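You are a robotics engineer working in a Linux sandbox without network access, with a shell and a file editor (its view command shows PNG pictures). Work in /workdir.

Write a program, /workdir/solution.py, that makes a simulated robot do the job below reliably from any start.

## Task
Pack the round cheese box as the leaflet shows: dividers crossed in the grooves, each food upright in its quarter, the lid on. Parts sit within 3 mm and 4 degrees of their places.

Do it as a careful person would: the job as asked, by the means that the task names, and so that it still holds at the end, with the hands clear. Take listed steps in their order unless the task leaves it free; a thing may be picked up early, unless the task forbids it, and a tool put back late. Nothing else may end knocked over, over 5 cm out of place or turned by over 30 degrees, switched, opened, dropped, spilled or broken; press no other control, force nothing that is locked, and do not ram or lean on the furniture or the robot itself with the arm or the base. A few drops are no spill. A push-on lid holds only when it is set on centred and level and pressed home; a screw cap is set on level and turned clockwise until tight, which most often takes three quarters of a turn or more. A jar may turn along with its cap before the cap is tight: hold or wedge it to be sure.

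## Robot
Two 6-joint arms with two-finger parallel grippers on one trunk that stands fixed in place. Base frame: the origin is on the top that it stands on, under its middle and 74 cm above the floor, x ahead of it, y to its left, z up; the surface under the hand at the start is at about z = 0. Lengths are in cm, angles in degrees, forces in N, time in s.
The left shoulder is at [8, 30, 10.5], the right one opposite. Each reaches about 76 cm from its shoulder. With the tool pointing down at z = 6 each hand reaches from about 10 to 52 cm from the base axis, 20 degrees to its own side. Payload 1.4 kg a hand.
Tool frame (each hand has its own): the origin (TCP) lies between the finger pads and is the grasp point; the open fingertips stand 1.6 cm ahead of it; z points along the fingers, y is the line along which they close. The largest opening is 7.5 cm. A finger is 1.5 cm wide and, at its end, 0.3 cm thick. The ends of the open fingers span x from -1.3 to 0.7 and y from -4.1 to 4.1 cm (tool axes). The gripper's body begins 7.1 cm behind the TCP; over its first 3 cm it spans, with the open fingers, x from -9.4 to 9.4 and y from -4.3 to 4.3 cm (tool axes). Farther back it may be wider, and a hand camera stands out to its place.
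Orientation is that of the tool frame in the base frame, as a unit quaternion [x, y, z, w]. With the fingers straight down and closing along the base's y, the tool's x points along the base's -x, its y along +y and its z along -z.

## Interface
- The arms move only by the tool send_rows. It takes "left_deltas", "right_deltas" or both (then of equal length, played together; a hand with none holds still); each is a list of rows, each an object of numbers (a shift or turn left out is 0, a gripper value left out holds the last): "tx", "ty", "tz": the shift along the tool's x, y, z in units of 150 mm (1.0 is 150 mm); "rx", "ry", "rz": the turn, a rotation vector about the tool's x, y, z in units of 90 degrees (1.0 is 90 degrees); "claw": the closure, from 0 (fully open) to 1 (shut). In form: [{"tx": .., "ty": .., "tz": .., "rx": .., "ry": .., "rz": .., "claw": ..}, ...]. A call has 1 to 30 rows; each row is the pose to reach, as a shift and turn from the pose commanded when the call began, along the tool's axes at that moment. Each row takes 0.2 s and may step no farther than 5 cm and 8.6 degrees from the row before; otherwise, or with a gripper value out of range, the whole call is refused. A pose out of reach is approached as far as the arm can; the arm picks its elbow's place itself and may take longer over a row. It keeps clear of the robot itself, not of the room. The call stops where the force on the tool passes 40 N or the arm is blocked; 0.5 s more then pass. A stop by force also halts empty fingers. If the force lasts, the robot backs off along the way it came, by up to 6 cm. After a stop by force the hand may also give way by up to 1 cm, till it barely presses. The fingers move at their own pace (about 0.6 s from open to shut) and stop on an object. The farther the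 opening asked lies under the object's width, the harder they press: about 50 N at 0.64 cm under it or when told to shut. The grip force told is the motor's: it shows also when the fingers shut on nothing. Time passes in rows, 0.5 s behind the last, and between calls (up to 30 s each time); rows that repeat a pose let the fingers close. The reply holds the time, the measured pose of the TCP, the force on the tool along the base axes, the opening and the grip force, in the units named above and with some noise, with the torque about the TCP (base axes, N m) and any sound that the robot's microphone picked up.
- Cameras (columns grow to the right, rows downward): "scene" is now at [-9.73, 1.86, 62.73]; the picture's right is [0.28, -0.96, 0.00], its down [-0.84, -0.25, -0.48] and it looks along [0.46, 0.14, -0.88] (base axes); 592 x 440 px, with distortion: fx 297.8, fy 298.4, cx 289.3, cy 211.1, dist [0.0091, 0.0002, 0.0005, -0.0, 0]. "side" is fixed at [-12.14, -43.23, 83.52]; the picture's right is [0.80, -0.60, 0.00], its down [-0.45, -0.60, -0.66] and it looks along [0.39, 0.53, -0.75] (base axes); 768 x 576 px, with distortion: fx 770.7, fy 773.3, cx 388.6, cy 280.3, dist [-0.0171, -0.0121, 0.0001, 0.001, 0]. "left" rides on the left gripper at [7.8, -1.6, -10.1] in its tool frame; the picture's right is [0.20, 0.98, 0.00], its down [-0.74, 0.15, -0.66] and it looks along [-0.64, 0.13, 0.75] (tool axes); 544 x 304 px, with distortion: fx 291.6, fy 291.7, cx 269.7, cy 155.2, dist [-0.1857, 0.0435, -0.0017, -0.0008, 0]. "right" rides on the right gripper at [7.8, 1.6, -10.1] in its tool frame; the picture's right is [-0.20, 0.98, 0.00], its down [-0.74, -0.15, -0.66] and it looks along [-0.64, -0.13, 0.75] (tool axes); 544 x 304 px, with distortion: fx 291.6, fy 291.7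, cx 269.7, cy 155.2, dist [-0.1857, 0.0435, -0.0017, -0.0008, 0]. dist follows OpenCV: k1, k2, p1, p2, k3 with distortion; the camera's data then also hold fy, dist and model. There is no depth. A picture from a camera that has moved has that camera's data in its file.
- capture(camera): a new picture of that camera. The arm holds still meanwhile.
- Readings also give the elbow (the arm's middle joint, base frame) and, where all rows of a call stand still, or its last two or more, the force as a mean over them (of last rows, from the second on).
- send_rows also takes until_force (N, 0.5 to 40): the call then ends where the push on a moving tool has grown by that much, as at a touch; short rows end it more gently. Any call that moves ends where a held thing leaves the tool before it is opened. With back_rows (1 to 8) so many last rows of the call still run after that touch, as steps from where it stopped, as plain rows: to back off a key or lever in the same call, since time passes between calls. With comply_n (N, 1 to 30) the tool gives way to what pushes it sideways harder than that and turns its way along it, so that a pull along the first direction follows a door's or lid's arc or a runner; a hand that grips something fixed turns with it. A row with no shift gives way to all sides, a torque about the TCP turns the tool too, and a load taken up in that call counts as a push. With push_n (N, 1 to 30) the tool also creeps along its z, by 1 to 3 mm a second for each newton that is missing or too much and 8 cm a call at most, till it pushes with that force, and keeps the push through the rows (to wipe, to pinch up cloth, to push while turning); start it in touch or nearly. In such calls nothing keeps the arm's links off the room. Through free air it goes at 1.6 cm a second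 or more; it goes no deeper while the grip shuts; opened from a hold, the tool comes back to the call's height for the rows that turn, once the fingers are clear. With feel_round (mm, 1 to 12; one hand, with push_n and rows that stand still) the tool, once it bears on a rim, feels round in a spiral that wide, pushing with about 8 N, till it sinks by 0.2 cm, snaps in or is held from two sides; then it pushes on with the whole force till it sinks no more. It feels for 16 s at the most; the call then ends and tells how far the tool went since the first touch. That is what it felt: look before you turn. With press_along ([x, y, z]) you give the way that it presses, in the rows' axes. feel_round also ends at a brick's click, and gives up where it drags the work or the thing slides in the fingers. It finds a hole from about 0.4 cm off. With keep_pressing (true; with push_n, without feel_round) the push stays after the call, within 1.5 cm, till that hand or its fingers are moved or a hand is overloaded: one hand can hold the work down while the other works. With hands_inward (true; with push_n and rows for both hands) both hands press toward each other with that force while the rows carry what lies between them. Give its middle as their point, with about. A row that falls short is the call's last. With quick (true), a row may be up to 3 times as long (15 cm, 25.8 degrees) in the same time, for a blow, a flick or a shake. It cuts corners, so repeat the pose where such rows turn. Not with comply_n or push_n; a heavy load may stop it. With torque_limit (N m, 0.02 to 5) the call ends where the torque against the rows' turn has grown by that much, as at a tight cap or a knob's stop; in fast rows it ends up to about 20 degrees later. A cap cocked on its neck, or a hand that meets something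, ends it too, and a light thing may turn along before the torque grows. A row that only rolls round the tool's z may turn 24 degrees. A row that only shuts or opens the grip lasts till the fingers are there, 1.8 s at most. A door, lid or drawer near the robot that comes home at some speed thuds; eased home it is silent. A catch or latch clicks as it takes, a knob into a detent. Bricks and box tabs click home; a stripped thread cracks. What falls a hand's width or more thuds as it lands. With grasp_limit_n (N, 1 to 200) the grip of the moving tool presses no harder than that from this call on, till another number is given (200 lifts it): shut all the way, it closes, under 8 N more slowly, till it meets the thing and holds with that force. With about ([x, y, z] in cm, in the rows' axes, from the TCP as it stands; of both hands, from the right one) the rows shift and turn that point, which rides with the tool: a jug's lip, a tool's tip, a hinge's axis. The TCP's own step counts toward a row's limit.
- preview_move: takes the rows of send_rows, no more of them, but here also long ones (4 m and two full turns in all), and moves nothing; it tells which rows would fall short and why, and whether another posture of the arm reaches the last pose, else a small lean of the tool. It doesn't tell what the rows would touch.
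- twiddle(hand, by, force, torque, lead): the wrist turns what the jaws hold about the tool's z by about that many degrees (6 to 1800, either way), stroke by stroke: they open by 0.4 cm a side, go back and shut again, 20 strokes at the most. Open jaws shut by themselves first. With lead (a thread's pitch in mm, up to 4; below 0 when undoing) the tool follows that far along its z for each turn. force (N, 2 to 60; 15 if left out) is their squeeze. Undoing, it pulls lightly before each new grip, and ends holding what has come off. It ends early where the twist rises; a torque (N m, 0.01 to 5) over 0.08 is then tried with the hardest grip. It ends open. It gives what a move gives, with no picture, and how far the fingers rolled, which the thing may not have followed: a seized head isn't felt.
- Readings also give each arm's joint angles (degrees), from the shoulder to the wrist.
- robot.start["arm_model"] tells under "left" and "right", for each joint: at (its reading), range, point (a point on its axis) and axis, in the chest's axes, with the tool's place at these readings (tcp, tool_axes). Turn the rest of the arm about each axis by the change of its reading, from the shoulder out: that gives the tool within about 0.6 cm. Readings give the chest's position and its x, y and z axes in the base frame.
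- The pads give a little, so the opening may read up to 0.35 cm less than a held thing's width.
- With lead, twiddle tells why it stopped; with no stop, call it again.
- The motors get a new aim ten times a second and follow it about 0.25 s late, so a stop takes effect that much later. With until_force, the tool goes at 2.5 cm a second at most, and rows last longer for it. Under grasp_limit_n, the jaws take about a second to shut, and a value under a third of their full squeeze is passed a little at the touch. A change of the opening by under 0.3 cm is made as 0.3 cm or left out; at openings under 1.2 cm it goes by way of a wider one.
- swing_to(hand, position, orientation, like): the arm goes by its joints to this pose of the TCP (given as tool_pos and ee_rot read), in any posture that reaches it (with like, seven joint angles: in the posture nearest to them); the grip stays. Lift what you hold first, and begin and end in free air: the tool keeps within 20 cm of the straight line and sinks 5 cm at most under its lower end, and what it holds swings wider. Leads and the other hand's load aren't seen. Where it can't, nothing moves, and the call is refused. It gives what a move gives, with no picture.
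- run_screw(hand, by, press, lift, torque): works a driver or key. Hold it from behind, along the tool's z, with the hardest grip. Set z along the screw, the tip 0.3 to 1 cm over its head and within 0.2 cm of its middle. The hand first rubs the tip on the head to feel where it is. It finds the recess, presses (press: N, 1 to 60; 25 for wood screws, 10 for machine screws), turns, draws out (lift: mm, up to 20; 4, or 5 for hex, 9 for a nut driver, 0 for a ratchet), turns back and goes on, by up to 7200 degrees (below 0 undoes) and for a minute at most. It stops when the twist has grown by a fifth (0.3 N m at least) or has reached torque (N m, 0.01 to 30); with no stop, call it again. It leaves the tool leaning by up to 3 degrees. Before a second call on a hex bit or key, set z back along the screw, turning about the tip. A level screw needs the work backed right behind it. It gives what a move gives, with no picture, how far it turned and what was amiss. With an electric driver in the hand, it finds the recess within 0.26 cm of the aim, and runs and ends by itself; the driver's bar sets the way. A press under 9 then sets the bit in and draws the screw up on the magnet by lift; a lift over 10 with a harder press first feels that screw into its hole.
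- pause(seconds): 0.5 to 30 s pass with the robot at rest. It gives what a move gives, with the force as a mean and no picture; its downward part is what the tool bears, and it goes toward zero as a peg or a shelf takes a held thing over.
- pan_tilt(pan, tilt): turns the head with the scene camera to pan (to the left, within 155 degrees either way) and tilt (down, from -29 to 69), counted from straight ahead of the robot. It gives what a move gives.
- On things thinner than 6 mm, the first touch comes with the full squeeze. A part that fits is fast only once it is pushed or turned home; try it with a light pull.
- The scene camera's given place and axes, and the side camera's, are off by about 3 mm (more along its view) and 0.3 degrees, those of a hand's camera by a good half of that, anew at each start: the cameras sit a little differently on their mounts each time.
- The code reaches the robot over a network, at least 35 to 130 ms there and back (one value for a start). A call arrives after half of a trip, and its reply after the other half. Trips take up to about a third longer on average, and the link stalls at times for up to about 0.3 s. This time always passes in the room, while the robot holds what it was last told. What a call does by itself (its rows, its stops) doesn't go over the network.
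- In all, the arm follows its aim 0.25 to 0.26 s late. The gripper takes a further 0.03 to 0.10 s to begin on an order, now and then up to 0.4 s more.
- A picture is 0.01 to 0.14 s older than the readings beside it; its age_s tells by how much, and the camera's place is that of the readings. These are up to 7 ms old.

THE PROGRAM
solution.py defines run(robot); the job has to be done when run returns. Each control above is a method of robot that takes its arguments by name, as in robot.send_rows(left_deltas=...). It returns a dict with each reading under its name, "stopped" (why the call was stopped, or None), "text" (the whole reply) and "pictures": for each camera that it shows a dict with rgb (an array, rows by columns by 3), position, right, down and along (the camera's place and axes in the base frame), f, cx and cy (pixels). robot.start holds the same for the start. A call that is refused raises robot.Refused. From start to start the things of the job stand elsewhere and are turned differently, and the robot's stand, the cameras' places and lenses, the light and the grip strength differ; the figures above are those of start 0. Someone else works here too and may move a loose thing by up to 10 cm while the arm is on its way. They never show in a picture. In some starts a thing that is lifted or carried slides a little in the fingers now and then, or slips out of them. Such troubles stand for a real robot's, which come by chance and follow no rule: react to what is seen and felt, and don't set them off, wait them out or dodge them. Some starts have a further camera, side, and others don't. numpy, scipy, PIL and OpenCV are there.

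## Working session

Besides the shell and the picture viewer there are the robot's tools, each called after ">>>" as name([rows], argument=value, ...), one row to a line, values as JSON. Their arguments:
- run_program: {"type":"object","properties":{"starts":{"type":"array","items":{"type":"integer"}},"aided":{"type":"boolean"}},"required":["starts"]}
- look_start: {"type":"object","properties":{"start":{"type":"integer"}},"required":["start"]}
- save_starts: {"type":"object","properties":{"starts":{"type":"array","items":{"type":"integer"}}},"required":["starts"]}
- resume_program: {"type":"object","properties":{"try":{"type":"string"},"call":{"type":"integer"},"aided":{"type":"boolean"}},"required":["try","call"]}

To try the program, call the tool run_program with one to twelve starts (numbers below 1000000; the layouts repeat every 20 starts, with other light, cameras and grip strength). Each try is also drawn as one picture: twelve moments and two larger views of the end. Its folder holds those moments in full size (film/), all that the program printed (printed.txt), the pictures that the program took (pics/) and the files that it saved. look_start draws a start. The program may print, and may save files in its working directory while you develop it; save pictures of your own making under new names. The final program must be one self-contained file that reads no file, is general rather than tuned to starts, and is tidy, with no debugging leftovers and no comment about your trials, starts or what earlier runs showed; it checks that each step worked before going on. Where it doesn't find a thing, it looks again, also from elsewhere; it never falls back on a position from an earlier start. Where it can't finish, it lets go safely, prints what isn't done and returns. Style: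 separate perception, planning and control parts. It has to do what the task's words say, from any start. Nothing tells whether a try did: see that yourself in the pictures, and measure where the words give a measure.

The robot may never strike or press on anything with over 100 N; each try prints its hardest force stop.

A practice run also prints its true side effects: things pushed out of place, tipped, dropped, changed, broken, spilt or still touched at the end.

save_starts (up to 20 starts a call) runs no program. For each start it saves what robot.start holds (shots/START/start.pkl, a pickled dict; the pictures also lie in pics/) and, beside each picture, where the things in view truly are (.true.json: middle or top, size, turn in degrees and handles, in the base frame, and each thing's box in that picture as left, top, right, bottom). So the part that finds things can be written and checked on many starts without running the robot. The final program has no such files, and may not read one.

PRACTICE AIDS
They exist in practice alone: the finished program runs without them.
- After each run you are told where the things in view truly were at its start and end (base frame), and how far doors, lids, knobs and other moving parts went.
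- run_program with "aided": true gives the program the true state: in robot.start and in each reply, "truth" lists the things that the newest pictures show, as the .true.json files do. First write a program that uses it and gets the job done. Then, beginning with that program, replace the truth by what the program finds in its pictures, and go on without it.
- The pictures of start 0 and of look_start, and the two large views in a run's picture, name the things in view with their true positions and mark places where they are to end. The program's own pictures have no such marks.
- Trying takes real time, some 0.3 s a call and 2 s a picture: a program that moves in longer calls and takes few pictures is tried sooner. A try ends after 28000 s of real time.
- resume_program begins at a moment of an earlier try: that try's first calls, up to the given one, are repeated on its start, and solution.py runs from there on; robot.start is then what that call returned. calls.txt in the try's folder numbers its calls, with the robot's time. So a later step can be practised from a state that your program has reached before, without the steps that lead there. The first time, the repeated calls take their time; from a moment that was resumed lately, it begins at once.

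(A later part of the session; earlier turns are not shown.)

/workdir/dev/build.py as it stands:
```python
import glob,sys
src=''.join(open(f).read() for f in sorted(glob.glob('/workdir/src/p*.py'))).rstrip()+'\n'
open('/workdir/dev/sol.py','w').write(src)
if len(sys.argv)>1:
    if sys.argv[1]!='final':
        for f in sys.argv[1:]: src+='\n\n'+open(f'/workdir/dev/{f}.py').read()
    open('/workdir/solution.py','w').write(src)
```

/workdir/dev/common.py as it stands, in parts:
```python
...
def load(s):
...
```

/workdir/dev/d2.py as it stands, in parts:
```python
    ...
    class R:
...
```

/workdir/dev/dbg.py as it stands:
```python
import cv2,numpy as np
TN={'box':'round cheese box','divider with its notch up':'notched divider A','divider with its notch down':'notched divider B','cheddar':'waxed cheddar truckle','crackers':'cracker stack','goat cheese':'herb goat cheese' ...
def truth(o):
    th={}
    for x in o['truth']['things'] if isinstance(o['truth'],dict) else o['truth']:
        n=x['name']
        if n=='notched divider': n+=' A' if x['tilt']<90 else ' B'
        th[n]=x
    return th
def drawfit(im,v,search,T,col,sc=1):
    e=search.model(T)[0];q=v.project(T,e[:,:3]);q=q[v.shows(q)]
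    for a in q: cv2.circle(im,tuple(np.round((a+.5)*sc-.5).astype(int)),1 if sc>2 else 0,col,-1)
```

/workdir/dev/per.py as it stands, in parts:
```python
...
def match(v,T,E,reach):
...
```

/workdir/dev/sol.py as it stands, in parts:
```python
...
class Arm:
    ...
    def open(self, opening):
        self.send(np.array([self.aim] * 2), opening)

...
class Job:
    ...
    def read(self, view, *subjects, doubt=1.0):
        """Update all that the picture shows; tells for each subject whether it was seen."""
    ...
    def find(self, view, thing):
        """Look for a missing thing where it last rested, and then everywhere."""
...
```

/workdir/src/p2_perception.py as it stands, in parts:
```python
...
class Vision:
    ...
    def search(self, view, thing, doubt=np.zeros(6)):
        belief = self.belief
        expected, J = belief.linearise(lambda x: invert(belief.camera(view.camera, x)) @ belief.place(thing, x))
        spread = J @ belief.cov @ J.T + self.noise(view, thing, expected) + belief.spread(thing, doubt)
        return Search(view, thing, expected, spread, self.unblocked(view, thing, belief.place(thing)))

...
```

View /workdir/runs/023_start168/film.png

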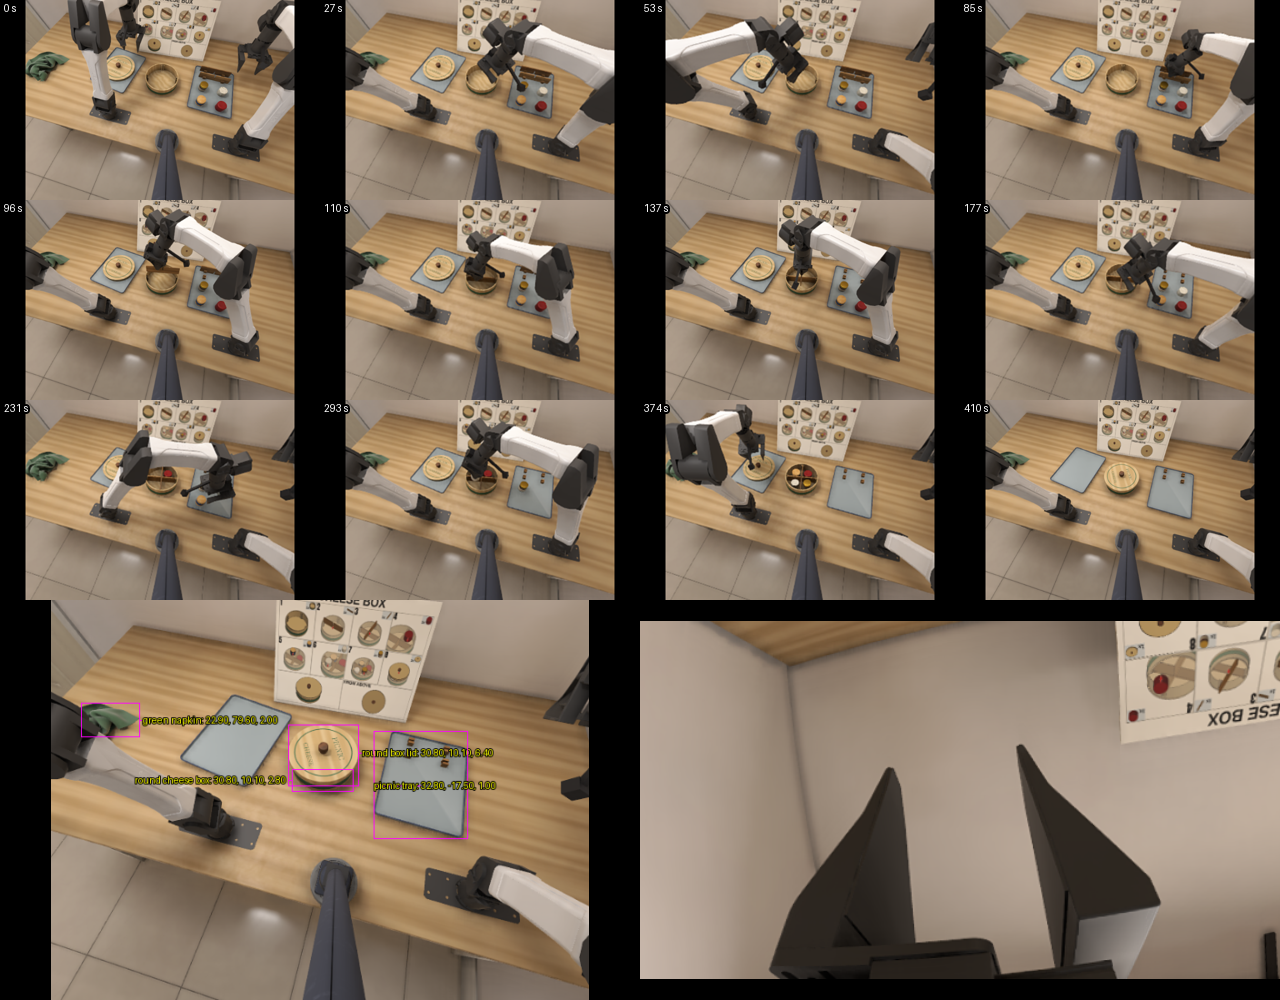

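```bash
cd /workdir/dev; cat x9.py; for r in 112 117 107; do echo == $r; grep -n "SETBACK\|PACKED\|DROP\|LOCATE" ../runs/022_start$r/dev.txt | cut -c1-175 | head -48; done
```

```text
# sabotage: drop parts at random moments of lifting or carrying
WHO='dividers'
_fo=Arm.follow
def _fo2(self,aims,**o):
    J=_Dev.job;B=self.belief;part=B.load(self.hand)
    if not hasattr(J,'_todo'):
        J._rnd=r=np.random.default_rng(int(abs(B.reading['left'][0,3])*1000))
        L={'dividers':J.dividers,'foods':J.foods+[J.lid],'all':J.parts}[WHO]
        J._todo={p:(r.choice([0,0,1,1,1,2]),r.uniform(.25,1)) for p in L};J._cnt={}
    if part in J._todo and len(aims)>2:
        k=J._cnt[part]=J._cnt.get(part,-1)+1
        if k>=J._todo[part][0]:
            n=max(1,int(len(aims)*J._todo.pop(part)[1]))
            _fo(self,aims[:n]);_L('SABOTAGE',_sn(part),k,n,len(aims),_v(B.middle(part)))
            self.open(self.span+.7);self.send(self.aim[None]);self.send(np.array([self.aim]*4),0)
            raise Setback('the held thing left the tool (sabotage)')
    return _fo(self,aims,**o)
Arm.follow=_fo2
_pk=Job.pack
class _End(Exception): pass
def _pk2(self,part):
    if WHO=='dividers' and part in self.foods: raise _End
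    return _pk(self,part)
Job.pack=_pk2
== 112
115:      SETBACK the held thing left the tool (sabotage)
124:    LOCATE A [17.99 34.73 5.66][-0.79 0.06 0.61] est [0.16 -1.85 5.68] tilt52.7 yaw-3.0 err [0.36 -1.76 2.98] tilt0
131:      LOCATE A [17.00 32.95 7.57][-0.13 0.10 0.99] est [1.85 -2.88 7.60] tilt9.3 yaw-2.4 err [2.05 -2.80 4.89] tilt0
134:    SETBACK the divider with its notch up is not where it seemed to be
141:    LOCATE A [20.55 33.38 3.41][-0.50 0.01 0.86] est [1.65 0.79 3.44] tilt30.3 yaw-1.1 err [1.85 0.88 0.74] tilt0
148:      LOCATE A [17.76 32.64 8.28][-0.46 -0.19 0.87] est [2.14 -1.98 8.30] tilt29.9 yaw4.9 err [2.34 -1.89 5.60] tilt0
151:    SETBACK the divider with its notch up is not where it seemed to be
158:    LOCATE A [16.66 32.84 8.10][-0.05 -0.00 1.00] est [1.87 -3.00 8.12] tilt2.8 yaw0.5 err [2.07 -2.91 5.42] tilt0
165:      LOCATE A [16.99 34.18 7.10][-0.06 0.21 0.98] est [0.57 -2.52 7.13] tilt12.7 yaw-5.7 err [0.77 -2.43 4.43] tilt0
168:    SETBACK the divider with its notch up is not where it seemed to be
175:    LOCATE A [18.93 36.58 2.61][-0.82 -0.10 0.57] est [-1.67 -0.31 2.65] tilt55.7 yaw1.6 err [-1.47 -0.22 -0.05] tilt0
182:      LOCATE A [18.98 36.68 2.33][-0.84 -0.03 0.54] est [-1.70 -0.19 2.37] tilt57.2 yaw-0.8 err [-1.50 -0.10 -0.33] tilt0
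185:    SETBACK the divider with its notch up is not where it seemed to be
192:    LOCATE A [18.52 40.47 6.33][-0.16 -0.99 -0.04] est [-5.53 -0.37 6.38] tilt92.3 yaw76.6 err [-5.33 -0.28 3.68] tilt0
199:      LOCATE A [16.36 38.84 8.29][0.09 -1.00 -0.02] est [-4.07 -2.65 8.33] tilt91.2 yaw91.0 err [-3.87 -2.56 5.63] tilt0
202:    SETBACK the divider with its notch up is not where it seemed to be
209:    LOCATE A [15.97 32.03 8.82][-0.14 0.16 0.98] est [2.69 -3.54 8.83] tilt12.3 yaw-3.9 err [2.89 -3.44 6.13] tilt0
216:      LOCATE A [18.84 35.66 2.74][-0.83 -0.12 0.55] est [-0.71 -0.35 2.77] tilt57.0 yaw2.1 err [-0.51 -0.26 0.07] tilt0
219:    SETBACK the divider with its notch up is not where it seemed to be
226:    LOCATE A [23.38 40.39 3.42][-0.43 -0.17 0.88] est [-5.07 4.54 3.48] tilt28.0 yaw28.8 err [-4.87 4.63 0.78] tilt0
246:      LOCATE A [23.77 36.49 6.44][-0.60 -0.80 -0.04] est [-1.10 4.61 6.52] tilt92.4 yaw49.1 err [-0.91 4.70 3.82] tilt0
252:    SETBACK the divider with its notch up is not where it seemed to be
262:    LOCATE A [17.76 34.77 5.10][-0.79 0.06 0.61] est [0.13 -1.52 5.16] tilt52.8 yaw-3.4 err [0.32 -1.43 2.46] tilt0
269:      LOCATE A [21.41 37.35 6.78][-0.85 -0.41 0.33] est [-2.15 2.34 6.86] tilt70.7 yaw23.2 err [-1.96 2.43 4.16] tilt0
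272:    SETBACK the divider with its notch up is not where it seemed to be
279:    LOCATE A [18.81 36.74 2.45][-0.82 -0.13 0.56] est [-1.76 -0.25 2.52] tilt56.2 yaw2.8 err [-1.56 -0.16 -0.18] tilt0
286:      LOCATE A [19.06 35.88 2.20][-0.84 -0.01 0.54] est [-0.88 -0.06 2.27] tilt57.3 yaw-1.6 err [-0.69 0.03 -0.43] tilt0
289:    SETBACK the divider with its notch up is not where it seemed to be
296:    LOCATE A [16.39 42.20 6.76][-0.43 -0.89 0.13] est [-7.36 -2.23 6.85] tilt82.6 yaw59.2 err [-7.16 -2.14 4.15] tilt0
303:      LOCATE A [16.02 41.46 7.93][-0.01 -0.02 1.00] est [-6.65 -2.66 8.03] tilt1.6 yaw55.6 err [-6.46 -2.57 5.33] tilt0
306:    SETBACK the divider with its notch up is not where it seemed to be
313:    LOCATE A [18.96 40.76 5.93][-0.15 -0.99 0.02] est [-5.74 0.21 6.03] tilt88.9 yaw76.7 err [-5.55 0.31 3.33] tilt0
320:      LOCATE A [18.16 39.86 3.13][-0.02 0.05 1.00] est [-4.92 -0.62 3.22] tilt2.8 yaw2.7 err [-4.73 -0.53 0.52] tilt0
486: PACKED A [0.00 0.00 0.00] est [0.00 -0.00 2.70] tilt0.0 yaw-0.0 err [-39.54 -8.17 -10.62] tilt85
563:    SETBACK the held thing left the tool (sabotage)
574:    LOCATE B [35.05 3.49 1.76][-0.36 -0.93 0.04] est [32.68 13.36 1.75] tilt87.8 yaw64.1 err [0.17 0.45 0.16] tilt93
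594:      LOCATE B [34.84 3.50 1.34][-0.35 -0.94 0.02] est [32.65 13.16 1.35] tilt89.3 yaw65.1 err [0.14 0.26 -0.26] tilt93
851:    SETBACK the left hand was stopped: out of reach
949:     SETBACK there is no clear route for the left hand
956:   SETBACK the left hand was stopped: out of reach
== 117
92:   SETBACK the held thing left the tool (sabotage)
101:    LOCATE A [42.67 -18.12 1.66][-0.65 0.05 0.76] est [29.45 10.41 1.64] tilt40.7 yaw-8.1 err [0.71 1.95 -8.44] tilt0
121:      LOCATE A [42.96 -17.77 2.16][-0.99 0.06 0.09] est [29.10 10.74 2.16] tilt84.6 yaw-5.5 err [0.36 2.31 -7.94] tilt0
140:   SETBACK no hand could get at the divider with its notch up
166:      LOCATE A [42.67 -14.22 2.04][0.93 -0.06 0.36] est [25.53 10.54 2.05] tilt68.7 yaw-5.5 err [-3.22 2.14 -8.05] tilt0
191:    SETBACK the fingers did not get hold of the divider with its notch up
202:    LOCATE A [41.00 -13.44 2.24][-0.62 0.16 0.76] est [24.67 8.94 2.25] tilt40.2 yaw-21.7 err [-0.66 -1.70 -0.26] tilt87
230:      LOCATE A [42.59 -13.68 2.05][0.92 -0.38 -0.10] est [24.94 10.52 2.07] tilt95.5 yaw155.2 err [-0.38 -0.12 -0.45] tilt87
259:    SETBACK the fingers did not get hold of the divider with its notch up
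270:    LOCATE A [40.65 -13.50 2.60][-0.65 0.08 0.76] est [24.72 8.59 2.63] tilt40.8 yaw-17.2 err [-0.60 -2.03 0.10] tilt87
292:      LOCATE A [42.61 -13.82 1.93][0.94 -0.33 -0.10] est [25.13 10.56 1.98] tilt95.4 yaw158.2 err [-0.21 -0.05 -0.56] tilt87
321:    SETBACK the fingers did not get hold of the divider with its notch up
332:    LOCATE A [39.60 -13.28 3.78][-0.65 0.06 0.76] est [24.51 7.58 3.84] tilt40.9 yaw-15.0 err [-0.82 -3.02 1.28] tilt87
353:      LOCATE A [42.46 -13.99 1.47][0.86 -0.27 0.43] est [25.35 10.42 1.54] tilt64.3 yaw-19.0 err [0.02 -0.19 -1.03] tilt87
380:    SETBACK the fingers did not get hold of the divider with its notch up
391:    LOCATE A [40.26 -14.40 3.85][-0.59 0.32 0.74] est [25.69 8.22 3.92] tilt42.2 yaw-18.5 err [0.35 -2.38 1.36] tilt87
417:      LOCATE A [42.71 -13.70 1.90][-0.92 0.05 0.40] est [25.07 10.69 1.98] tilt66.8 yaw-6.1 err [-0.26 0.09 -0.59] tilt87
461:    SETBACK the fingers did not get hold of the divider with its notch up
472:    LOCATE A [41.31 -14.08 2.56][-0.86 0.17 0.48] est [25.41 9.28 2.63] tilt61.3 yaw-15.3 err [0.07 -1.32 0.06] tilt87
501:      LOCATE A [42.15 -14.23 2.77][0.01 -0.05 1.00] est [25.58 10.12 2.84] tilt2.9 yaw-18.0 err [0.25 -0.48 0.27] tilt87
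619: PACKED A [0.00 -0.00 0.00] est [0.00 -0.00 2.70] tilt0.0 yaw-0.0 err [0.10 0.00 0.00] tilt0
652:   SETBACK the held thing left the tool (sabotage)
661:    LOCATE B [45.21 -19.88 2.43][-0.64 -0.11 0.76] est [31.33 12.97 2.50] tilt40.7 yaw3.3 err [1.88 1.52 -5.87] tilt180
681:      LOCATE B [47.20 -18.15 0.83][-0.98 0.02 0.20] est [29.69 15.03 0.91] tilt78.7 yaw-3.3 err [0.23 3.58 -7.46] tilt180
709:   SETBACK the right hand was stopped: stopped in row 4 (right hand): the held thing left the tool; the commanded pose is now the measured one
720:    LOCATE B [46.25 -17.91 2.28][-0.98 -0.12 0.16] est [29.42 14.05 2.35] tilt81.2 yaw3.6 err [-0.04 2.62 -6.01] tilt180
739:      LOCATE B [47.57 -18.16 0.75][-0.98 0.01 0.22] est [29.73 15.35 0.83] tilt77.4 yaw-2.7 err [0.26 3.92 -7.54] tilt180
765:   SETBACK the right hand was stopped: stopped in row 4 (right hand): the held thing left the tool; the commanded pose is now the measured one
776:    LOCATE B [47.27 -18.43 1.23][-0.98 -0.10 0.14] est [30.00 15.05 1.31] tilt82.1 yaw3.0 err [0.54 3.62 -7.06] tilt180
795:      LOCATE B [47.59 -18.14 0.63][-0.99 -0.02 0.12] est [29.73 15.36 0.72] tilt83.0 yaw-1.4 err [0.27 3.94 -7.66] tilt180
819:    SETBACK the fingers did not get hold of the divider with its notch down
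830:    LOCATE B [47.19 -18.02 1.19][-0.98 -0.15 0.10] est [29.58 14.95 1.28] tilt84.5 yaw5.3 err [0.12 3.54 -7.10] tilt180
850:      LOCATE B [47.60 -18.15 0.80][-0.97 0.02 0.26] est [29.73 15.35 0.90] tilt75.1 yaw-3.1 err [0.26 3.93 -7.48] tilt180
875:    SETBACK the fingers did not get hold of the divider with its notch down
886:    LOCATE B [48.36 -17.77 2.91][0.38 -0.09 0.92] est [29.38 16.09 3.01] tilt22.7 yaw2.9 err [-0.09 4.68 -5.37] tilt180
913:      LOCATE B [49.50 -18.24 1.44][0.79 -0.01 0.61] est [29.89 17.23 1.54] tilt52.2 yaw-3.7 err [0.42 5.82 -6.84] tilt180
931:   SETBACK no hand could get at the divider with its notch down
957:      LOCATE B [49.42 -18.23 1.49][0.74 -0.01 0.67] est [29.88 17.17 1.60] tilt47.9 yaw-3.4 err [0.41 5.76 -6.79] tilt180
975:   SETBACK no hand could get at the divider with its notch down
== 107
99:     SETBACK the held thing left the tool (sabotage)
109:    LOCATE A [28.88 21.56 2.19][0.02 -0.01 1.00] est [8.71 2.95 2.20] tilt1.6 yaw104.4 err [0.03 -0.04 -0.00] tilt0
130:      LOCATE A [28.92 21.59 2.18][0.00 0.00 1.00] est [8.65 2.98 2.19] tilt0.3 yaw103.9 err [-0.03 0.00 -0.01] tilt0
136:   SETBACK no hand could get at the divider with its notch up
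164:      LOCATE A [28.97 21.56 2.13][0.00 0.00 1.00] est [8.67 3.02 2.15] tilt0.3 yaw-76.1 err [-0.02 0.05 -0.05] tilt0
170:   SETBACK no hand could get at the divider with its notch up
198:      LOCATE A [28.93 21.54 2.15][0.00 0.00 1.00] est [8.67 2.99 2.17] tilt0.4 yaw103.9 err [-0.01 0.02 -0.04] tilt0
204:   SETBACK no hand could get at the divider with its notch up
232:      LOCATE A [28.94 21.55 2.17][0.00 0.00 1.00] est [8.66 3.01 2.19] tilt0.4 yaw103.9 err [-0.03 0.04 -0.01] tilt0
238:   SETBACK no hand could get at the divider with its notch up
266:      LOCATE A [28.90 21.56 2.19][0.01 0.00 1.00] est [8.65 2.98 2.22] tilt0.6 yaw103.7 err [-0.04 0.01 0.02] tilt0
272:   SETBACK no hand could get at the divider with its notch up
300:      LOCATE A [28.89 21.55 2.21][0.01 0.01 1.00] est [8.65 2.98 2.23] tilt0.7 yaw-76.3 err [-0.04 0.01 0.03] tilt0
306:   SETBACK no hand could get at the divider with its notch up
333:      LOCATE A [28.91 21.52 2.11][-0.00 0.00 1.00] est [8.67 3.00 2.14] tilt0.2 yaw-75.9 err [-0.01 0.03 -0.07] tilt0
339:   SETBACK no hand could get at the divider with its notch up
367:      LOCATE A [28.88 21.54 2.20][0.01 0.01 1.00] est [8.65 2.97 2.23] tilt0.7 yaw103.7 err [-0.04 0.00 0.03] tilt0
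373:   SETBACK no hand could get at the divider with its notch up
401:      LOCATE A [28.92 21.49 2.10][-0.01 0.00 1.00] est [8.69 3.01 2.12] tilt0.4 yaw104.2 err [0.00 0.04 -0.08] tilt0
407:   SETBACK no hand could get at the divider with its notch up
435:      LOCATE A [28.90 21.50 2.11][-0.01 -0.00 1.00] est [8.68 2.99 2.14] tilt0.3 yaw104.2 err [-0.01 0.02 -0.07] tilt0
441:   SETBACK no hand could get at the divider with its notch up
468:      LOCATE A [28.90 21.52 2.16][0.00 0.00 1.00] est [8.66 2.99 2.19] tilt0.3 yaw103.9 err [-0.03 0.02 -0.02] tilt0
474:   SETBACK no hand could get at the divider with its notch up
501:      LOCATE A [28.91 21.52 2.21][0.01 0.01 1.00] est [8.65 2.99 2.24] tilt0.7 yaw103.8 err [-0.04 0.02 0.04] tilt0
507:   SETBACK no hand could get at the divider with its notch up
535:      LOCATE A [28.87 21.53 2.20][0.01 0.00 1.00] est [8.65 2.95 2.23] tilt0.4 yaw-76.1 err [-0.03 -0.02 0.03] tilt0
541:   SETBACK no hand could get at the divider with its notch up
```

```bash
cd /workdir/dev; python build.py; awk 'length>120{print FILENAME":"FNR": "length}' ../src/*.py; cat > unused.py <<'EOF'
import ast,re,collections
s=open('sol.py').read();t=ast.parse(s)
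uses=collections.Counter()
defs=[]
for n in ast.walk(t):
    if isinstance(n,ast.Name):
        if isinstance(n.ctx,ast.Load): uses[n.id]+=1
        else: defs.append(n.id)
    elif isinstance(n,ast.Attribute):
        if isinstance(n.ctx,ast.Load): uses[n.attr]+=1
        else: defs.append(n.attr)
    elif isinstance(n,(ast.FunctionDef,ast.ClassDef)): defs.append(n.name)
    elif isinstance(n,ast.ImportFrom): defs+=[a.name for a in n.names]
print('unused',sorted({d for d in defs if not uses[d]}))
for f in ast.walk(t):
    if isinstance(f,ast.FunctionDef):
        loads={n.id for n in ast.walk(f) if isinstance(n,ast.Name) and isinstance(n.ctx,ast.Load)}
        st={n.id for n in ast.walk(f) if isinstance(n,ast.Name) and isinstance(n.ctx,ast.Store)}|{a.arg for a in f.args.args}
        u=st-loads-{'_','self'}
        if u: print(f.name,u)
EOF
python unused.py; python -m pyflakes sol.py 2>&1 | head; cat t5.py t6.py
```

```text
../src/p3_planning.py:187: 124
unused ['_', '__init__']
edges {'eye'}
patches {'eye'}
edges {'eye'}
patches {'eye'}
patches {'eye'}
python3.13: No module named pyflakes
from sol import *
import sol,common,time,sys
from dbg import *
np.set_printoptions(precision=1,suppress=True,linewidth=200)
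for s in range(20):
    st,th=common.load(s)
    B=Belief(st,{h:Linkage(st,h) for h in HANDS});P=Planner(B)
    box=Box();parts=leaflet_steps();leaf=Leaflet()
    for t in [box,leaf]+parts:
        x=th[TN[t.name]];T=pose(about(Z,x['yaw']),x['centre'][:2]+[x['foot_top_z'][0]])
        if t is leaf: T=T@pose(p=-9.3*Y)
        B.put(t,T,[.1]*6)
    line='';t0=time.time()
    for p in parts:
        goal=B.place(box)@p.seat;g=P.grasp(p,B.place(p),goal)
        if g is None: line+=' | %s NONE'%p.name[:4]
        else:
            pk=B.place(p)@g.turn@g.grip;B.put(p,B.tool(g.hand)@invert(g.grip),[.1]*6);B.hand_over(p,g.hand);B.opening[g.hand]=g.kind.width
            pl=goal@P.turn_for(p,goal)@g.grip;tip=apply(g.grip,Z[None]*1.6)[0];o=P.opening(g.hand,pl,p,g.kind.width)
            line+=' |%s d%.1f %d p%d c%.2f+%.1f f%.1f'%(g.hand[0].upper(),p.height-tip[2],tool_angles(pl)[0],round(tool_angles(pl)[1]),P.clearance(g.hand,pl,o,[p]),o-g.kind.width,P.freedom(g.hand,pl))
        B.put(p,goal,[.1]*6);B.hand_over(p,box)
    print(s,line.count('NONE'),'|'.join(line.split('|')[1:3]+line.split('|')[7:]))
print(time.time()-t0,[P.freedom(h,P.rest_pose(h)) for h in HANDS])
from sol import *
import sol,common,time,sys
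from dbg import *
np.set_printoptions(precision=1,suppress=True,linewidth=200)
for s in range(20):
    st,th=common.load(s)
    B=Belief(st,{h:Linkage(st,h) for h in HANDS});P=Planner(B)
    box=Box();parts=leaflet_steps();leaf=Leaflet()
    for t in [box,leaf]+parts:
        x=th[TN[t.name]];T=pose(about(Z,x['yaw']),x['centre'][:2]+[x['foot_top_z'][0]])
        if t is leaf: T=T@pose(p=-9.3*Y)
        B.put(t,T,[.1]*6)
    line=''
    for p in parts:
        goal=B.place(box)@p.seat;g=P.grasp(p,B.place(p),goal)
        if g is None: line+=' | %s NONE'%p.name[:4]
        elif isinstance(p,Divider):
            h=g.hand;o=other_hand(h)
            B.put(p,B.tool(h)@invert(g.grip),[.1]*6);B.hand_over(p,h);B.opening[h]=g.kind.width
            pl=raised(goal@P.turn_for(p,goal)@g.grip,8);B.reading[h]=B.reading_for(h,pl);B.reading[o]=P.rest_pose(o)
            m=B.middle(p)-3*Z;br=heading(B.place(p)[:,1])-heading(m-B.linkages[o].base)
            v=P.viewpoint(o,m,28,wrap(br,180),35)
            line+=' | %s y%d'%(h[0],tool_angles(pl)[0])
            if v is None: line+=' NOVIEW'
            else:
                eye=apply(invert(B.place(p)),(v@B.linkages[o].mount)[None,:3,3])[0]
                try: r=P.route(o,B.reading[o],v,3.8);sh='%.1f'%P.shortfall(o,r)
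                except Setback: sh='NOROUTE'
                line+=' eye %s sq%.2f route %s'%(eye,abs(unit(eye)[1]),sh)
            for h in HANDS: B.reading[h]=P.rest_pose(h)
        B.put(p,goal,[.1]*6);B.hand_over(p,box)
    print(s,line)
```

```bash
cd /workdir/dev; cat > pf2.py <<'EOF'
import re,glob,sys
for f in sorted(sum([glob.glob('/workdir/runs/%s*/dev.txt'%p) for p in sys.argv[2:]],[])):
    L=open(f).read().split('\n')
    for i,l in enumerate(L):
        m=re.match(r'\s*> place_food (\w+) .*y(-?[\d.]+) p',l)
        if m and re.match(sys.argv[1],m[1]):
            j=next((k for k in range(i,len(L)) if 'PACKED' in L[k] or 'SETBACK' in L[k]),None)
            if j is None: continue
            seg=L[i:j+1];k=next((k for k,x in enumerate(seg) if '> stand' in x),None)
            if k is None: continue
            st=[x for x in seg[:k] if 'settled' in x][-1].split('settled')[1]
            last=[x for x in seg[:k] if 'obs '+m[1] in x][-1];last=last[last.find('est'):]
            tool=[x for x in seg[:k] if '> settle' in x][-1].split('> settle')[1]
            F=[re.search(r'F (\[.*?\])',x)[1] for x in seg[:k] if ' rows' in x][-1]
            n=sum(' rows' in x for x in seg[max(q for q,x in enumerate(seg[:k]) if '> settle' in x):k])
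            post=[x for x in seg[k:] if 'obs '+m[1] in x]
            post=post[-1] if post else ''
            hand=[x for x in seg[:k] if ' rows' in x][-1].split()[2]
            op=[x for x in seg[k:] if '> open' in x][0].split()[-1][:4]
            print(f.split('/')[3][9:],m[1][:2],hand,'turn',m[2],re.search(r'p\S+',tool)[0],'n',n,st[:20],'F',F,'open',op,'|',post[post.find('obs'):].split()[2] if post else '',post[post.find('est'):][:60])
EOF
python pf2.py ched 023 018
```

```text
120 ch l turn -135.0 p20.2 n 1  [0.01 -0.05 0.05] [ F [0 -1 1] open 5.33 | ok est [3.18 3.12 2.36] tilt0.0 err [-0.06 -0.05 -0.03] tilt0
122 ch l turn -135.0 p24.5 n 3  [0.02 0.02 -0.05] [ F [0 -1 -0] open 5.01 | ok est [3.13 3.12 2.36] tilt0.0 err [0.07 -0.03 -0.04] tilt0
122 ch l turn -135.0 p14.7 n 3  [0.02 -0.01 0.02] [ F [-0 0 0] open 5.33 | ok est [3.23 3.13 2.36] tilt0.0 err [-0.02 -0.01 -0.05] tilt0
123 ch l turn -82.5 p34.6 n 5  [-0.04 0.02 0.09] [ F [-0 2 -1] open 5.01 | ok est [3.12 3.30 2.37] tilt0.0 err [-0.06 -0.02 -0.03] tilt0
124 ch l turn -135.0 p19.5 n 1  [0.02 0.03 -0.00] [ F [1 -0 0] open 5.01 | ok est [3.15 3.22 2.36] tilt0.0 err [0.01 -0.07 -0.04] tilt0
125 ch r turn -75.0 p19.3 n 1  [-0.03 -0.05 -0.04] F [1 0 1] open 5.01 | ok est [3.30 3.10 2.36] tilt0.0 err [0.12 -0.10 -0.05] tilt0
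126 ch r turn -82.5 p29.2 n 4  [0.00 0.06 0.02] [- F [-1 -2 -2] open 5.01 | ok est [3.16 3.28 2.36] tilt0.0 err [-0.07 0.12 -0.04] tilt0
127 ch l turn -135.0 p9.4 n 1  [-0.03 -0.02 -0.04] F [-2 -0 -1] open 5.01 | ok est [3.18 3.11 2.36] tilt0.0 err [-0.05 -0.09 -0.04] tilt0
128 ch r turn -82.5 p24.3 n 7  [-0.00 0.01 0.06] [ F [-1 -1 -1] open 5.01 | ok est [3.31 3.18 2.36] tilt0.0 err [0.05 -0.04 -0.03] tilt0
129 ch l turn -82.5 p34.3 n 2  [0.02 0.00 -0.09] [ F [0 0 -0] open 5.01 | ok est [3.21 3.23 2.36] tilt0.0 err [-0.11 -0.04 -0.05] tilt0
130 ch r turn -82.5 p29.3 n 2  [-0.04 0.01 -0.00]  F [1 2 1] open 5.01 | ok est [3.16 3.10 2.36] tilt0.0 err [0.01 -0.08 -0.05] tilt0
130 ch l turn -135.0 p14.4 n 3  [0.02 0.01 0.09] [- F [0 -1 1] open 5.17 | ok est [3.19 3.23 2.36] tilt0.0 err [-0.01 -0.01 -0.05] tilt0
131 ch l turn -135.0 p19.5 n 2  [-0.03 -0.04 -0.03] F [1 -1 -0] open 5.01 | ok est [3.12 3.13 2.36] tilt0.0 err [-0.09 0.00 -0.03] tilt0
131 ch l turn -135.0 p14.9 n 1  [-0.03 -0.02 0.00]  F [0 -0 0] open 5.33 | ok est [3.19 3.17 2.36] tilt0.0 err [-0.00 -0.06 -0.04] tilt0
150 ch r turn -82.5 p29.5 n 2  [-0.02 0.03 0.06] [ F [-1 -2 -0] open 5.01 | ok est [3.14 3.10 2.36] tilt0.0 err [0.00 -0.03 -0.05] tilt0
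150 ch l turn -135.0 p14.5 n 4  [-0.04 0.04 0.02] [ F [-2 1 -0] open 5.17 | ok est [3.15 3.11 2.36] tilt0.0 err [-0.03 -0.10 -0.05] tilt0
151 ch l turn -135.0 p19.8 n 1  [-0.03 -0.02 -0.02] F [-1 0 -1] open 5.01 | ok est [3.09 3.10 2.36] tilt0.0 err [-0.01 -0.01 -0.03] tilt0
151 ch l turn -135.0 p14.9 n 1  [-0.04 -0.01 -0.04] F [-4 1 -3] open 5.17 | ok est [3.18 3.13 2.36] tilt0.0 err [-0.01 -0.09 -0.04] tilt0
152 ch l turn -135.0 p9.6 n 1  [-0.05 0.01 -0.03]  F [-0 0 1] open 5.01 | ok est [3.19 3.10 2.36] tilt0.0 err [-0.08 0.07 -0.05] tilt0
153 ch l turn -135.0 p14.6 n 1  [0.02 -0.02 -0.01]  F [-0 -0 1] open 5.17 | ok est [3.13 3.12 2.36] tilt0.0 err [-0.01 -0.08 -0.04] tilt0
154 ch l turn -135.0 p19.5 n 3  [0.05 -0.00 -0.06]  F [0 -1 -1] open 5.01 | ok est [3.16 3.16 2.36] tilt0.0 err [-0.10 -0.03 -0.05] tilt0
155 ch l turn -82.5 p29.5 n 2  [-0.04 -0.01 0.08]  F [-1 -0 0] open 5.01 | ok est [3.22 3.12 2.36] tilt0.0 err [-0.02 0.05 -0.04] tilt0
157 ch r turn -67.5 p19.6 n 6  [-0.04 -0.00 0.06]  F [-2 -2 -1] open 5.01 | ok est [3.25 3.03 2.36] tilt0.0 err [0.12 -0.14 -0.04] tilt0
157 ch l turn -135.0 p15.1 n 1  [0.03 -0.03 0.08] [ F [0 0 -1] open 5.33 | ok est [3.16 3.21 2.36] tilt0.0 err [0.03 -0.16 -0.04] tilt0
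158 ch l turn -135.0 p14.8 n 5  [-0.05 0.03 -0.05]  F [-0 -1 -0] open 5.17 | ok est [3.08 3.04 2.36] tilt0.0 err [-0.00 -0.00 -0.04] tilt0
158 ch l turn -135.0 p15.0 n 1  [0.01 0.03 0.02] [- F [1 1 1] open 5.33 | ok est [3.16 3.20 2.36] tilt0.0 err [-0.00 0.05 -0.04] tilt0
159 ch l turn -135.0 p9.5 n 2  [0.04 -0.03 0.03] [ F [-2 0 -1] open 5.01 | ok est [3.16 3.19 2.36] tilt0.0 err [-0.05 0.07 -0.04] tilt0
167 ch l turn -135.0 p9.7 n 1  [-0.00 0.02 -0.06]  F [0 0 0] open 5.01 | ok est [3.14 3.20 2.36] tilt0.0 err [0.01 -0.06 -0.04] tilt0
168 ch r turn -82.5 p24.4 n 1  [-0.00 0.00 0.04] [ F [0 -0 -0] open 5.01 | ok est [3.30 3.26 2.37] tilt0.0 err [0.13 0.04 -0.03] tilt0
```

```bash
cd /workdir/dev; cat > pf3.py <<'EOF'
import re,glob,sys,collections,numpy as np
np.set_printoptions(precision=2,suppress=True,linewidth=200)
D=collections.defaultdict(list)
def ee(l):
    m=re.search(r'est \[(.*?)\] tilt([\d.]+).*err \[(.*?)\] tilt(\d+)',l)
    return np.array(m[1].split(),float),np.array(m[3].split(),float),float(m[2]),float(m[4])
seat={'cheddar':(3.25,3.25),'crackers':(-3.25,3.25),'goat':(-3.25,-3.25),'jar':(3.25,-3.25)}
for f in sorted(sum([glob.glob('/workdir/runs/%s*/dev.txt'%p) for p in sys.argv[1:]],[])):
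    L=open(f).read().split('\n')
    for i,l in enumerate(L):
        m=re.match(r'\s*> place_food (\w+) .*y(-?[\d.]+) p',l)
        if m:
            j=next((k for k in range(i,len(L)) if 'PACKED' in L[k] or 'SETBACK' in L[k]),None)
            if j is None or 'SETBACK' in L[j]: continue
            seg=L[i:j+1];k=next((k for k,x in enumerate(seg) if '> stand' in x),None)
            try:
                pre=ee([x for x in seg[:k] if 'obs '+m[1] in x][-1]);post=ee(seg[-1])
                t=max(q for q in range(i) if '> take' in L[q]);pick=ee([x for x in L[t:i] if 'obs '+m[1] in x][1])
            except Exception as e: continue
            a=np.radians(float(m[2]));R=np.array([[np.cos(a),np.sin(a)],[-np.sin(a),np.cos(a)]])
            D[m[1]].append(np.r_[R@pre[1][:2],pre[1][2],pre[2],pre[3],R@(post[0][:2]-seat[m[1]]),R@(post[0][:2]-post[1][:2]-seat[m[1]]),post[0][:2]-post[1][:2]-seat[m[1]]])
print('held err fwd,side,z | est tilt, true tilt | post est fwd,side | post true fwd,side | post true x,y')
for k,v in D.items(): print(k,len(v),'\n  ',np.mean(v,0),'\n  ',np.std(v,0))
EOF
python pf3.py 023 018; grep -n "obs goat\|> inspect\|> pack" ../runs/023_start154/dev.txt | cut -c1-170 | tail -16
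```

```text
held err fwd,side,z | est tilt, true tilt | post est fwd,side | post true fwd,side | post true x,y
cheddar 29 
   [ 0.05 -1.85  0.34  0.22  0.48  0.12 -0.01  0.08 -0.02 -0.06 -0.06] 
   [3.19 6.81 1.39 0.13 0.56 0.07 0.05 0.07 0.07 0.06 0.08]
crackers 23 
   [-0.02  0.   -0.02  0.31  0.57 -0.01  0.    0.    0.02  0.01  0.01] 
   [0.1  0.04 0.09 0.19 0.58 0.07 0.04 0.12 0.06 0.11 0.07]
goat 23 
   [-0.07 -0.   -0.02  0.26  0.61 -0.05 -0.    0.07  0.03  0.03 -0.  ] 
   [0.07 0.04 0.04 0.08 0.49 0.04 0.05 0.06 0.06 0.08 0.07]
jar 24 
   [ 0.02  0.02  0.06  0.34  0.54 -0.1   0.   -0.05  0.01 -0.03  0.05] 
   [0.09 0.06 0.1  0.16 0.76 0.06 0.04 0.09 0.07 0.07 0.08]
500: > inspect
510:    obs goat ok n54 q0.83 c0.70 off [-0.16 0.19 -0.21] [-0.3 -0.2 0.0] est [-3.41 -3.23 2.28] tilt0.0 err [-0.07 -0.01 -0.02] tilt0
518:    obs goat ok n55 q0.73 c0.71 off [0.01 0.07 -0.18] [-0.2 0.1 0.0] est [-3.43 -3.23 2.27] tilt0.1 err [-0.09 -0.01 -0.02] tilt0
526:    obs goat ok n59 q0.80 c0.78 off [0.02 -0.02 -0.16] [0.1 -0.1 -0.0] est [-3.44 -3.23 2.27] tilt0.0 err [-0.09 -0.00 -0.02] tilt0
528: > pack goat
534:      obs goat ok n44 q0.82 c0.81 off [0.18 0.02 -0.16] [-0.1 0.2 0.0] est [-3.43 -3.22 2.27] tilt0.1 err [-0.09 0.00 -0.02] tilt0
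538:      obs goat ok n32 q0.75 c0.72 off [0.09 -0.00 -0.04] [-0.0 0.0 0.0] est [-3.43 -3.22 2.27] tilt0.1 err [-0.08 0.00 -0.02] tilt0
553:    obs goat ok n44 q0.86 c0.58 off [0.12 0.01 0.06] [0.2 -2.5 -0.0] est [-3.51 -3.36 10.09] tilt0.5 err [0.03 -0.01 -0.10] tilt0
560:      obs goat ok n44 q0.80 c0.58 off [0.04 0.01 0.03] [0.3 -2.0 0.0] est [-3.36 -3.16 10.12] tilt0.2 err [0.09 0.08 -0.07] tilt0
567:     obs goat ok n44 q0.82 c0.55 off [-0.08 -0.01 0.08] [-0.1 0.4 -0.0] est [-3.30 -3.22 7.52] tilt0.3 err [-0.01 0.04 -0.07] tilt0
584:     obs goat ok n46 q0.78 c0.81 off [0.07 0.06 -0.14] [-0.0 0.3 0.0] est [-3.30 -3.18 2.25] tilt0.0 err [0.01 0.07 -0.04] tilt0
586: > inspect
593:    obs goat ok n53 q0.85 c0.68 off [-0.20 0.16 -0.18] [-0.3 -0.1 0.0] est [-3.38 -3.22 2.26] tilt0.0 err [-0.05 0.01 -0.03] tilt0
601:    obs goat ok n55 q0.69 c0.71 off [-0.01 0.04 -0.14] [-0.2 0.1 0.0] est [-3.40 -3.23 2.26] tilt0.0 err [-0.07 -0.00 -0.04] tilt0
609:    obs goat ok n59 q0.73 c0.78 off [0.03 -0.03 -0.11] [0.1 -0.1 -0.0] est [-3.41 -3.23 2.26] tilt0.0 err [-0.07 -0.01 -0.04] tilt0
611: > pack lid
```

```bash
cd /workdir/dev; python - <<'EOF'
import common
d,th=common.load(3)
for k,x in th.items(): print(k,{a:b for a,b in x.items() if a not in('name','box')})
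EOF
cat > pf4.py <<'EOF'
import re,glob,sys,collections,numpy as np
np.set_printoptions(precision=2,suppress=True,linewidth=200)
D=collections.defaultdict(list)
for f in sorted(sum([glob.glob('/workdir/runs/%s*/dev.txt'%p) for p in sys.argv[1:]],[])):
    s=open(f).read()
    if '> inspect' not in s: continue
    seg=s[s.rindex('> inspect'):];seg=seg[:seg.find('> pack')]
    for n in ('cheddar','crackers','goat','jar'):
        m=re.findall(r'obs %s ok.*?off \[(.*?)\].*est \[(.*?)\] tilt.*err \[(.*?)\]'%n,seg)
        if m:
            o,e,r=[np.array(x.split(),float) for x in m[-1]];D[n].append(np.r_[r,np.abs(e-r)[:2]-3.25,np.linalg.norm(np.abs(e-r)[:2]-3.25),np.linalg.norm(np.abs(e)[:2]-3.25)])
print('err xyz | true outward xy | true dist | est dist')
for k,v in D.items(): print(k,len(v),np.mean(v,0),np.std(v,0),np.max(v,0)[-2:])
EOF
python pf4.py 023 018 012
```

```text
round cheese box {'centre': [30.7, 10.2, 2.8], 'size': [17.4, 17.4, 5.6], 'yaw': -94.0, 'tilt': 0, 'foot_top_z': [0.0, 5.6]}
notched divider A {'centre': [39.7, -17.1, 2.6], 'size': [16.4, 0.4, 4.4], 'yaw': -91.0, 'tilt': 0, 'foot_top_z': [0.4, 4.8]}
notched divider B {'centre': [44.2, -17.2, 2.6], 'size': [16.4, 0.4, 4.4], 'yaw': -91.0, 'tilt': 180, 'foot_top_z': [0.4, 4.8]}
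waxed cheddar truckle {'centre': [23.4, -21.8, 2.3], 'size': [4.6, 4.6, 3.8], 'yaw': -91.0, 'tilt': 0, 'foot_top_z': [0.4, 4.2]}
cracker stack {'centre': [23.6, -11.8, 2.5], 'size': [4.3, 4.3, 4.1], 'yaw': -91.0, 'tilt': 0, 'foot_top_z': [0.4, 4.5]}
herb goat cheese {'centre': [32.1, -22.0, 2.2], 'size': [4.2, 4.2, 3.6], 'yaw': -91.0, 'tilt': 0, 'foot_top_z': [0.4, 4.0]}
fig chutney jar {'centre': [32.3, -12.0, 2.6], 'size': [4.2, 4.2, 4.3], 'yaw': -91.0, 'tilt': 0, 'foot_top_z': [0.4, 4.7]}
round box lid {'centre': [33.1, 34.8, 2.4], 'size': [18.4, 18.4, 4.0], 'yaw': -88.0, 'tilt': 0, 'foot_top_z': [0.4, 4.4]}
lid tray {'centre': [33.1, 34.8, 0.6], 'size': [22.0, 28.0, 1.1], 'yaw': -88.0, 'tilt': 0, 'foot_top_z': [0.0, 1.1]}
picnic tray {'centre': [33.0, -17.0, 1.0], 'size': [22.0, 28.0, 2.0], 'yaw': -91.0, 'tilt': 0, 'foot_top_z': [0.0, 2.0]}
picnic cheese box leaflet {'centre': [59.8, 11.6, 13.3], 'size': [42.0, 19.3, 26.5], 'yaw': -90.0, 'tilt': 0, 'foot_top_z': [0.0, 26.5]}
err xyz | true outward xy | true dist | est dist
cheddar 34 [-0.   -0.02 -0.05 -0.04 -0.06  0.11  0.11] [0.04 0.06 0.01 0.05 0.08 0.05 0.04] [0.22 0.17]
crackers 34 [-0.02  0.01 -0.06 -0.03 -0.01  0.1   0.07] [0.05 0.04 0.01 0.09 0.07 0.05 0.04] [0.19 0.16]
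goat 34 [-0.04  0.   -0.03 -0.03 -0.02  0.1   0.09] [0.06 0.05 0.01 0.07 0.08 0.04 0.04] [0.2  0.17]
jar 34 [ 0.    0.02 -0.05 -0.04 -0.02  0.1   0.08] [0.05 0.06 0.01 0.06 0.08 0.05 0.04] [0.21 0.17]
```

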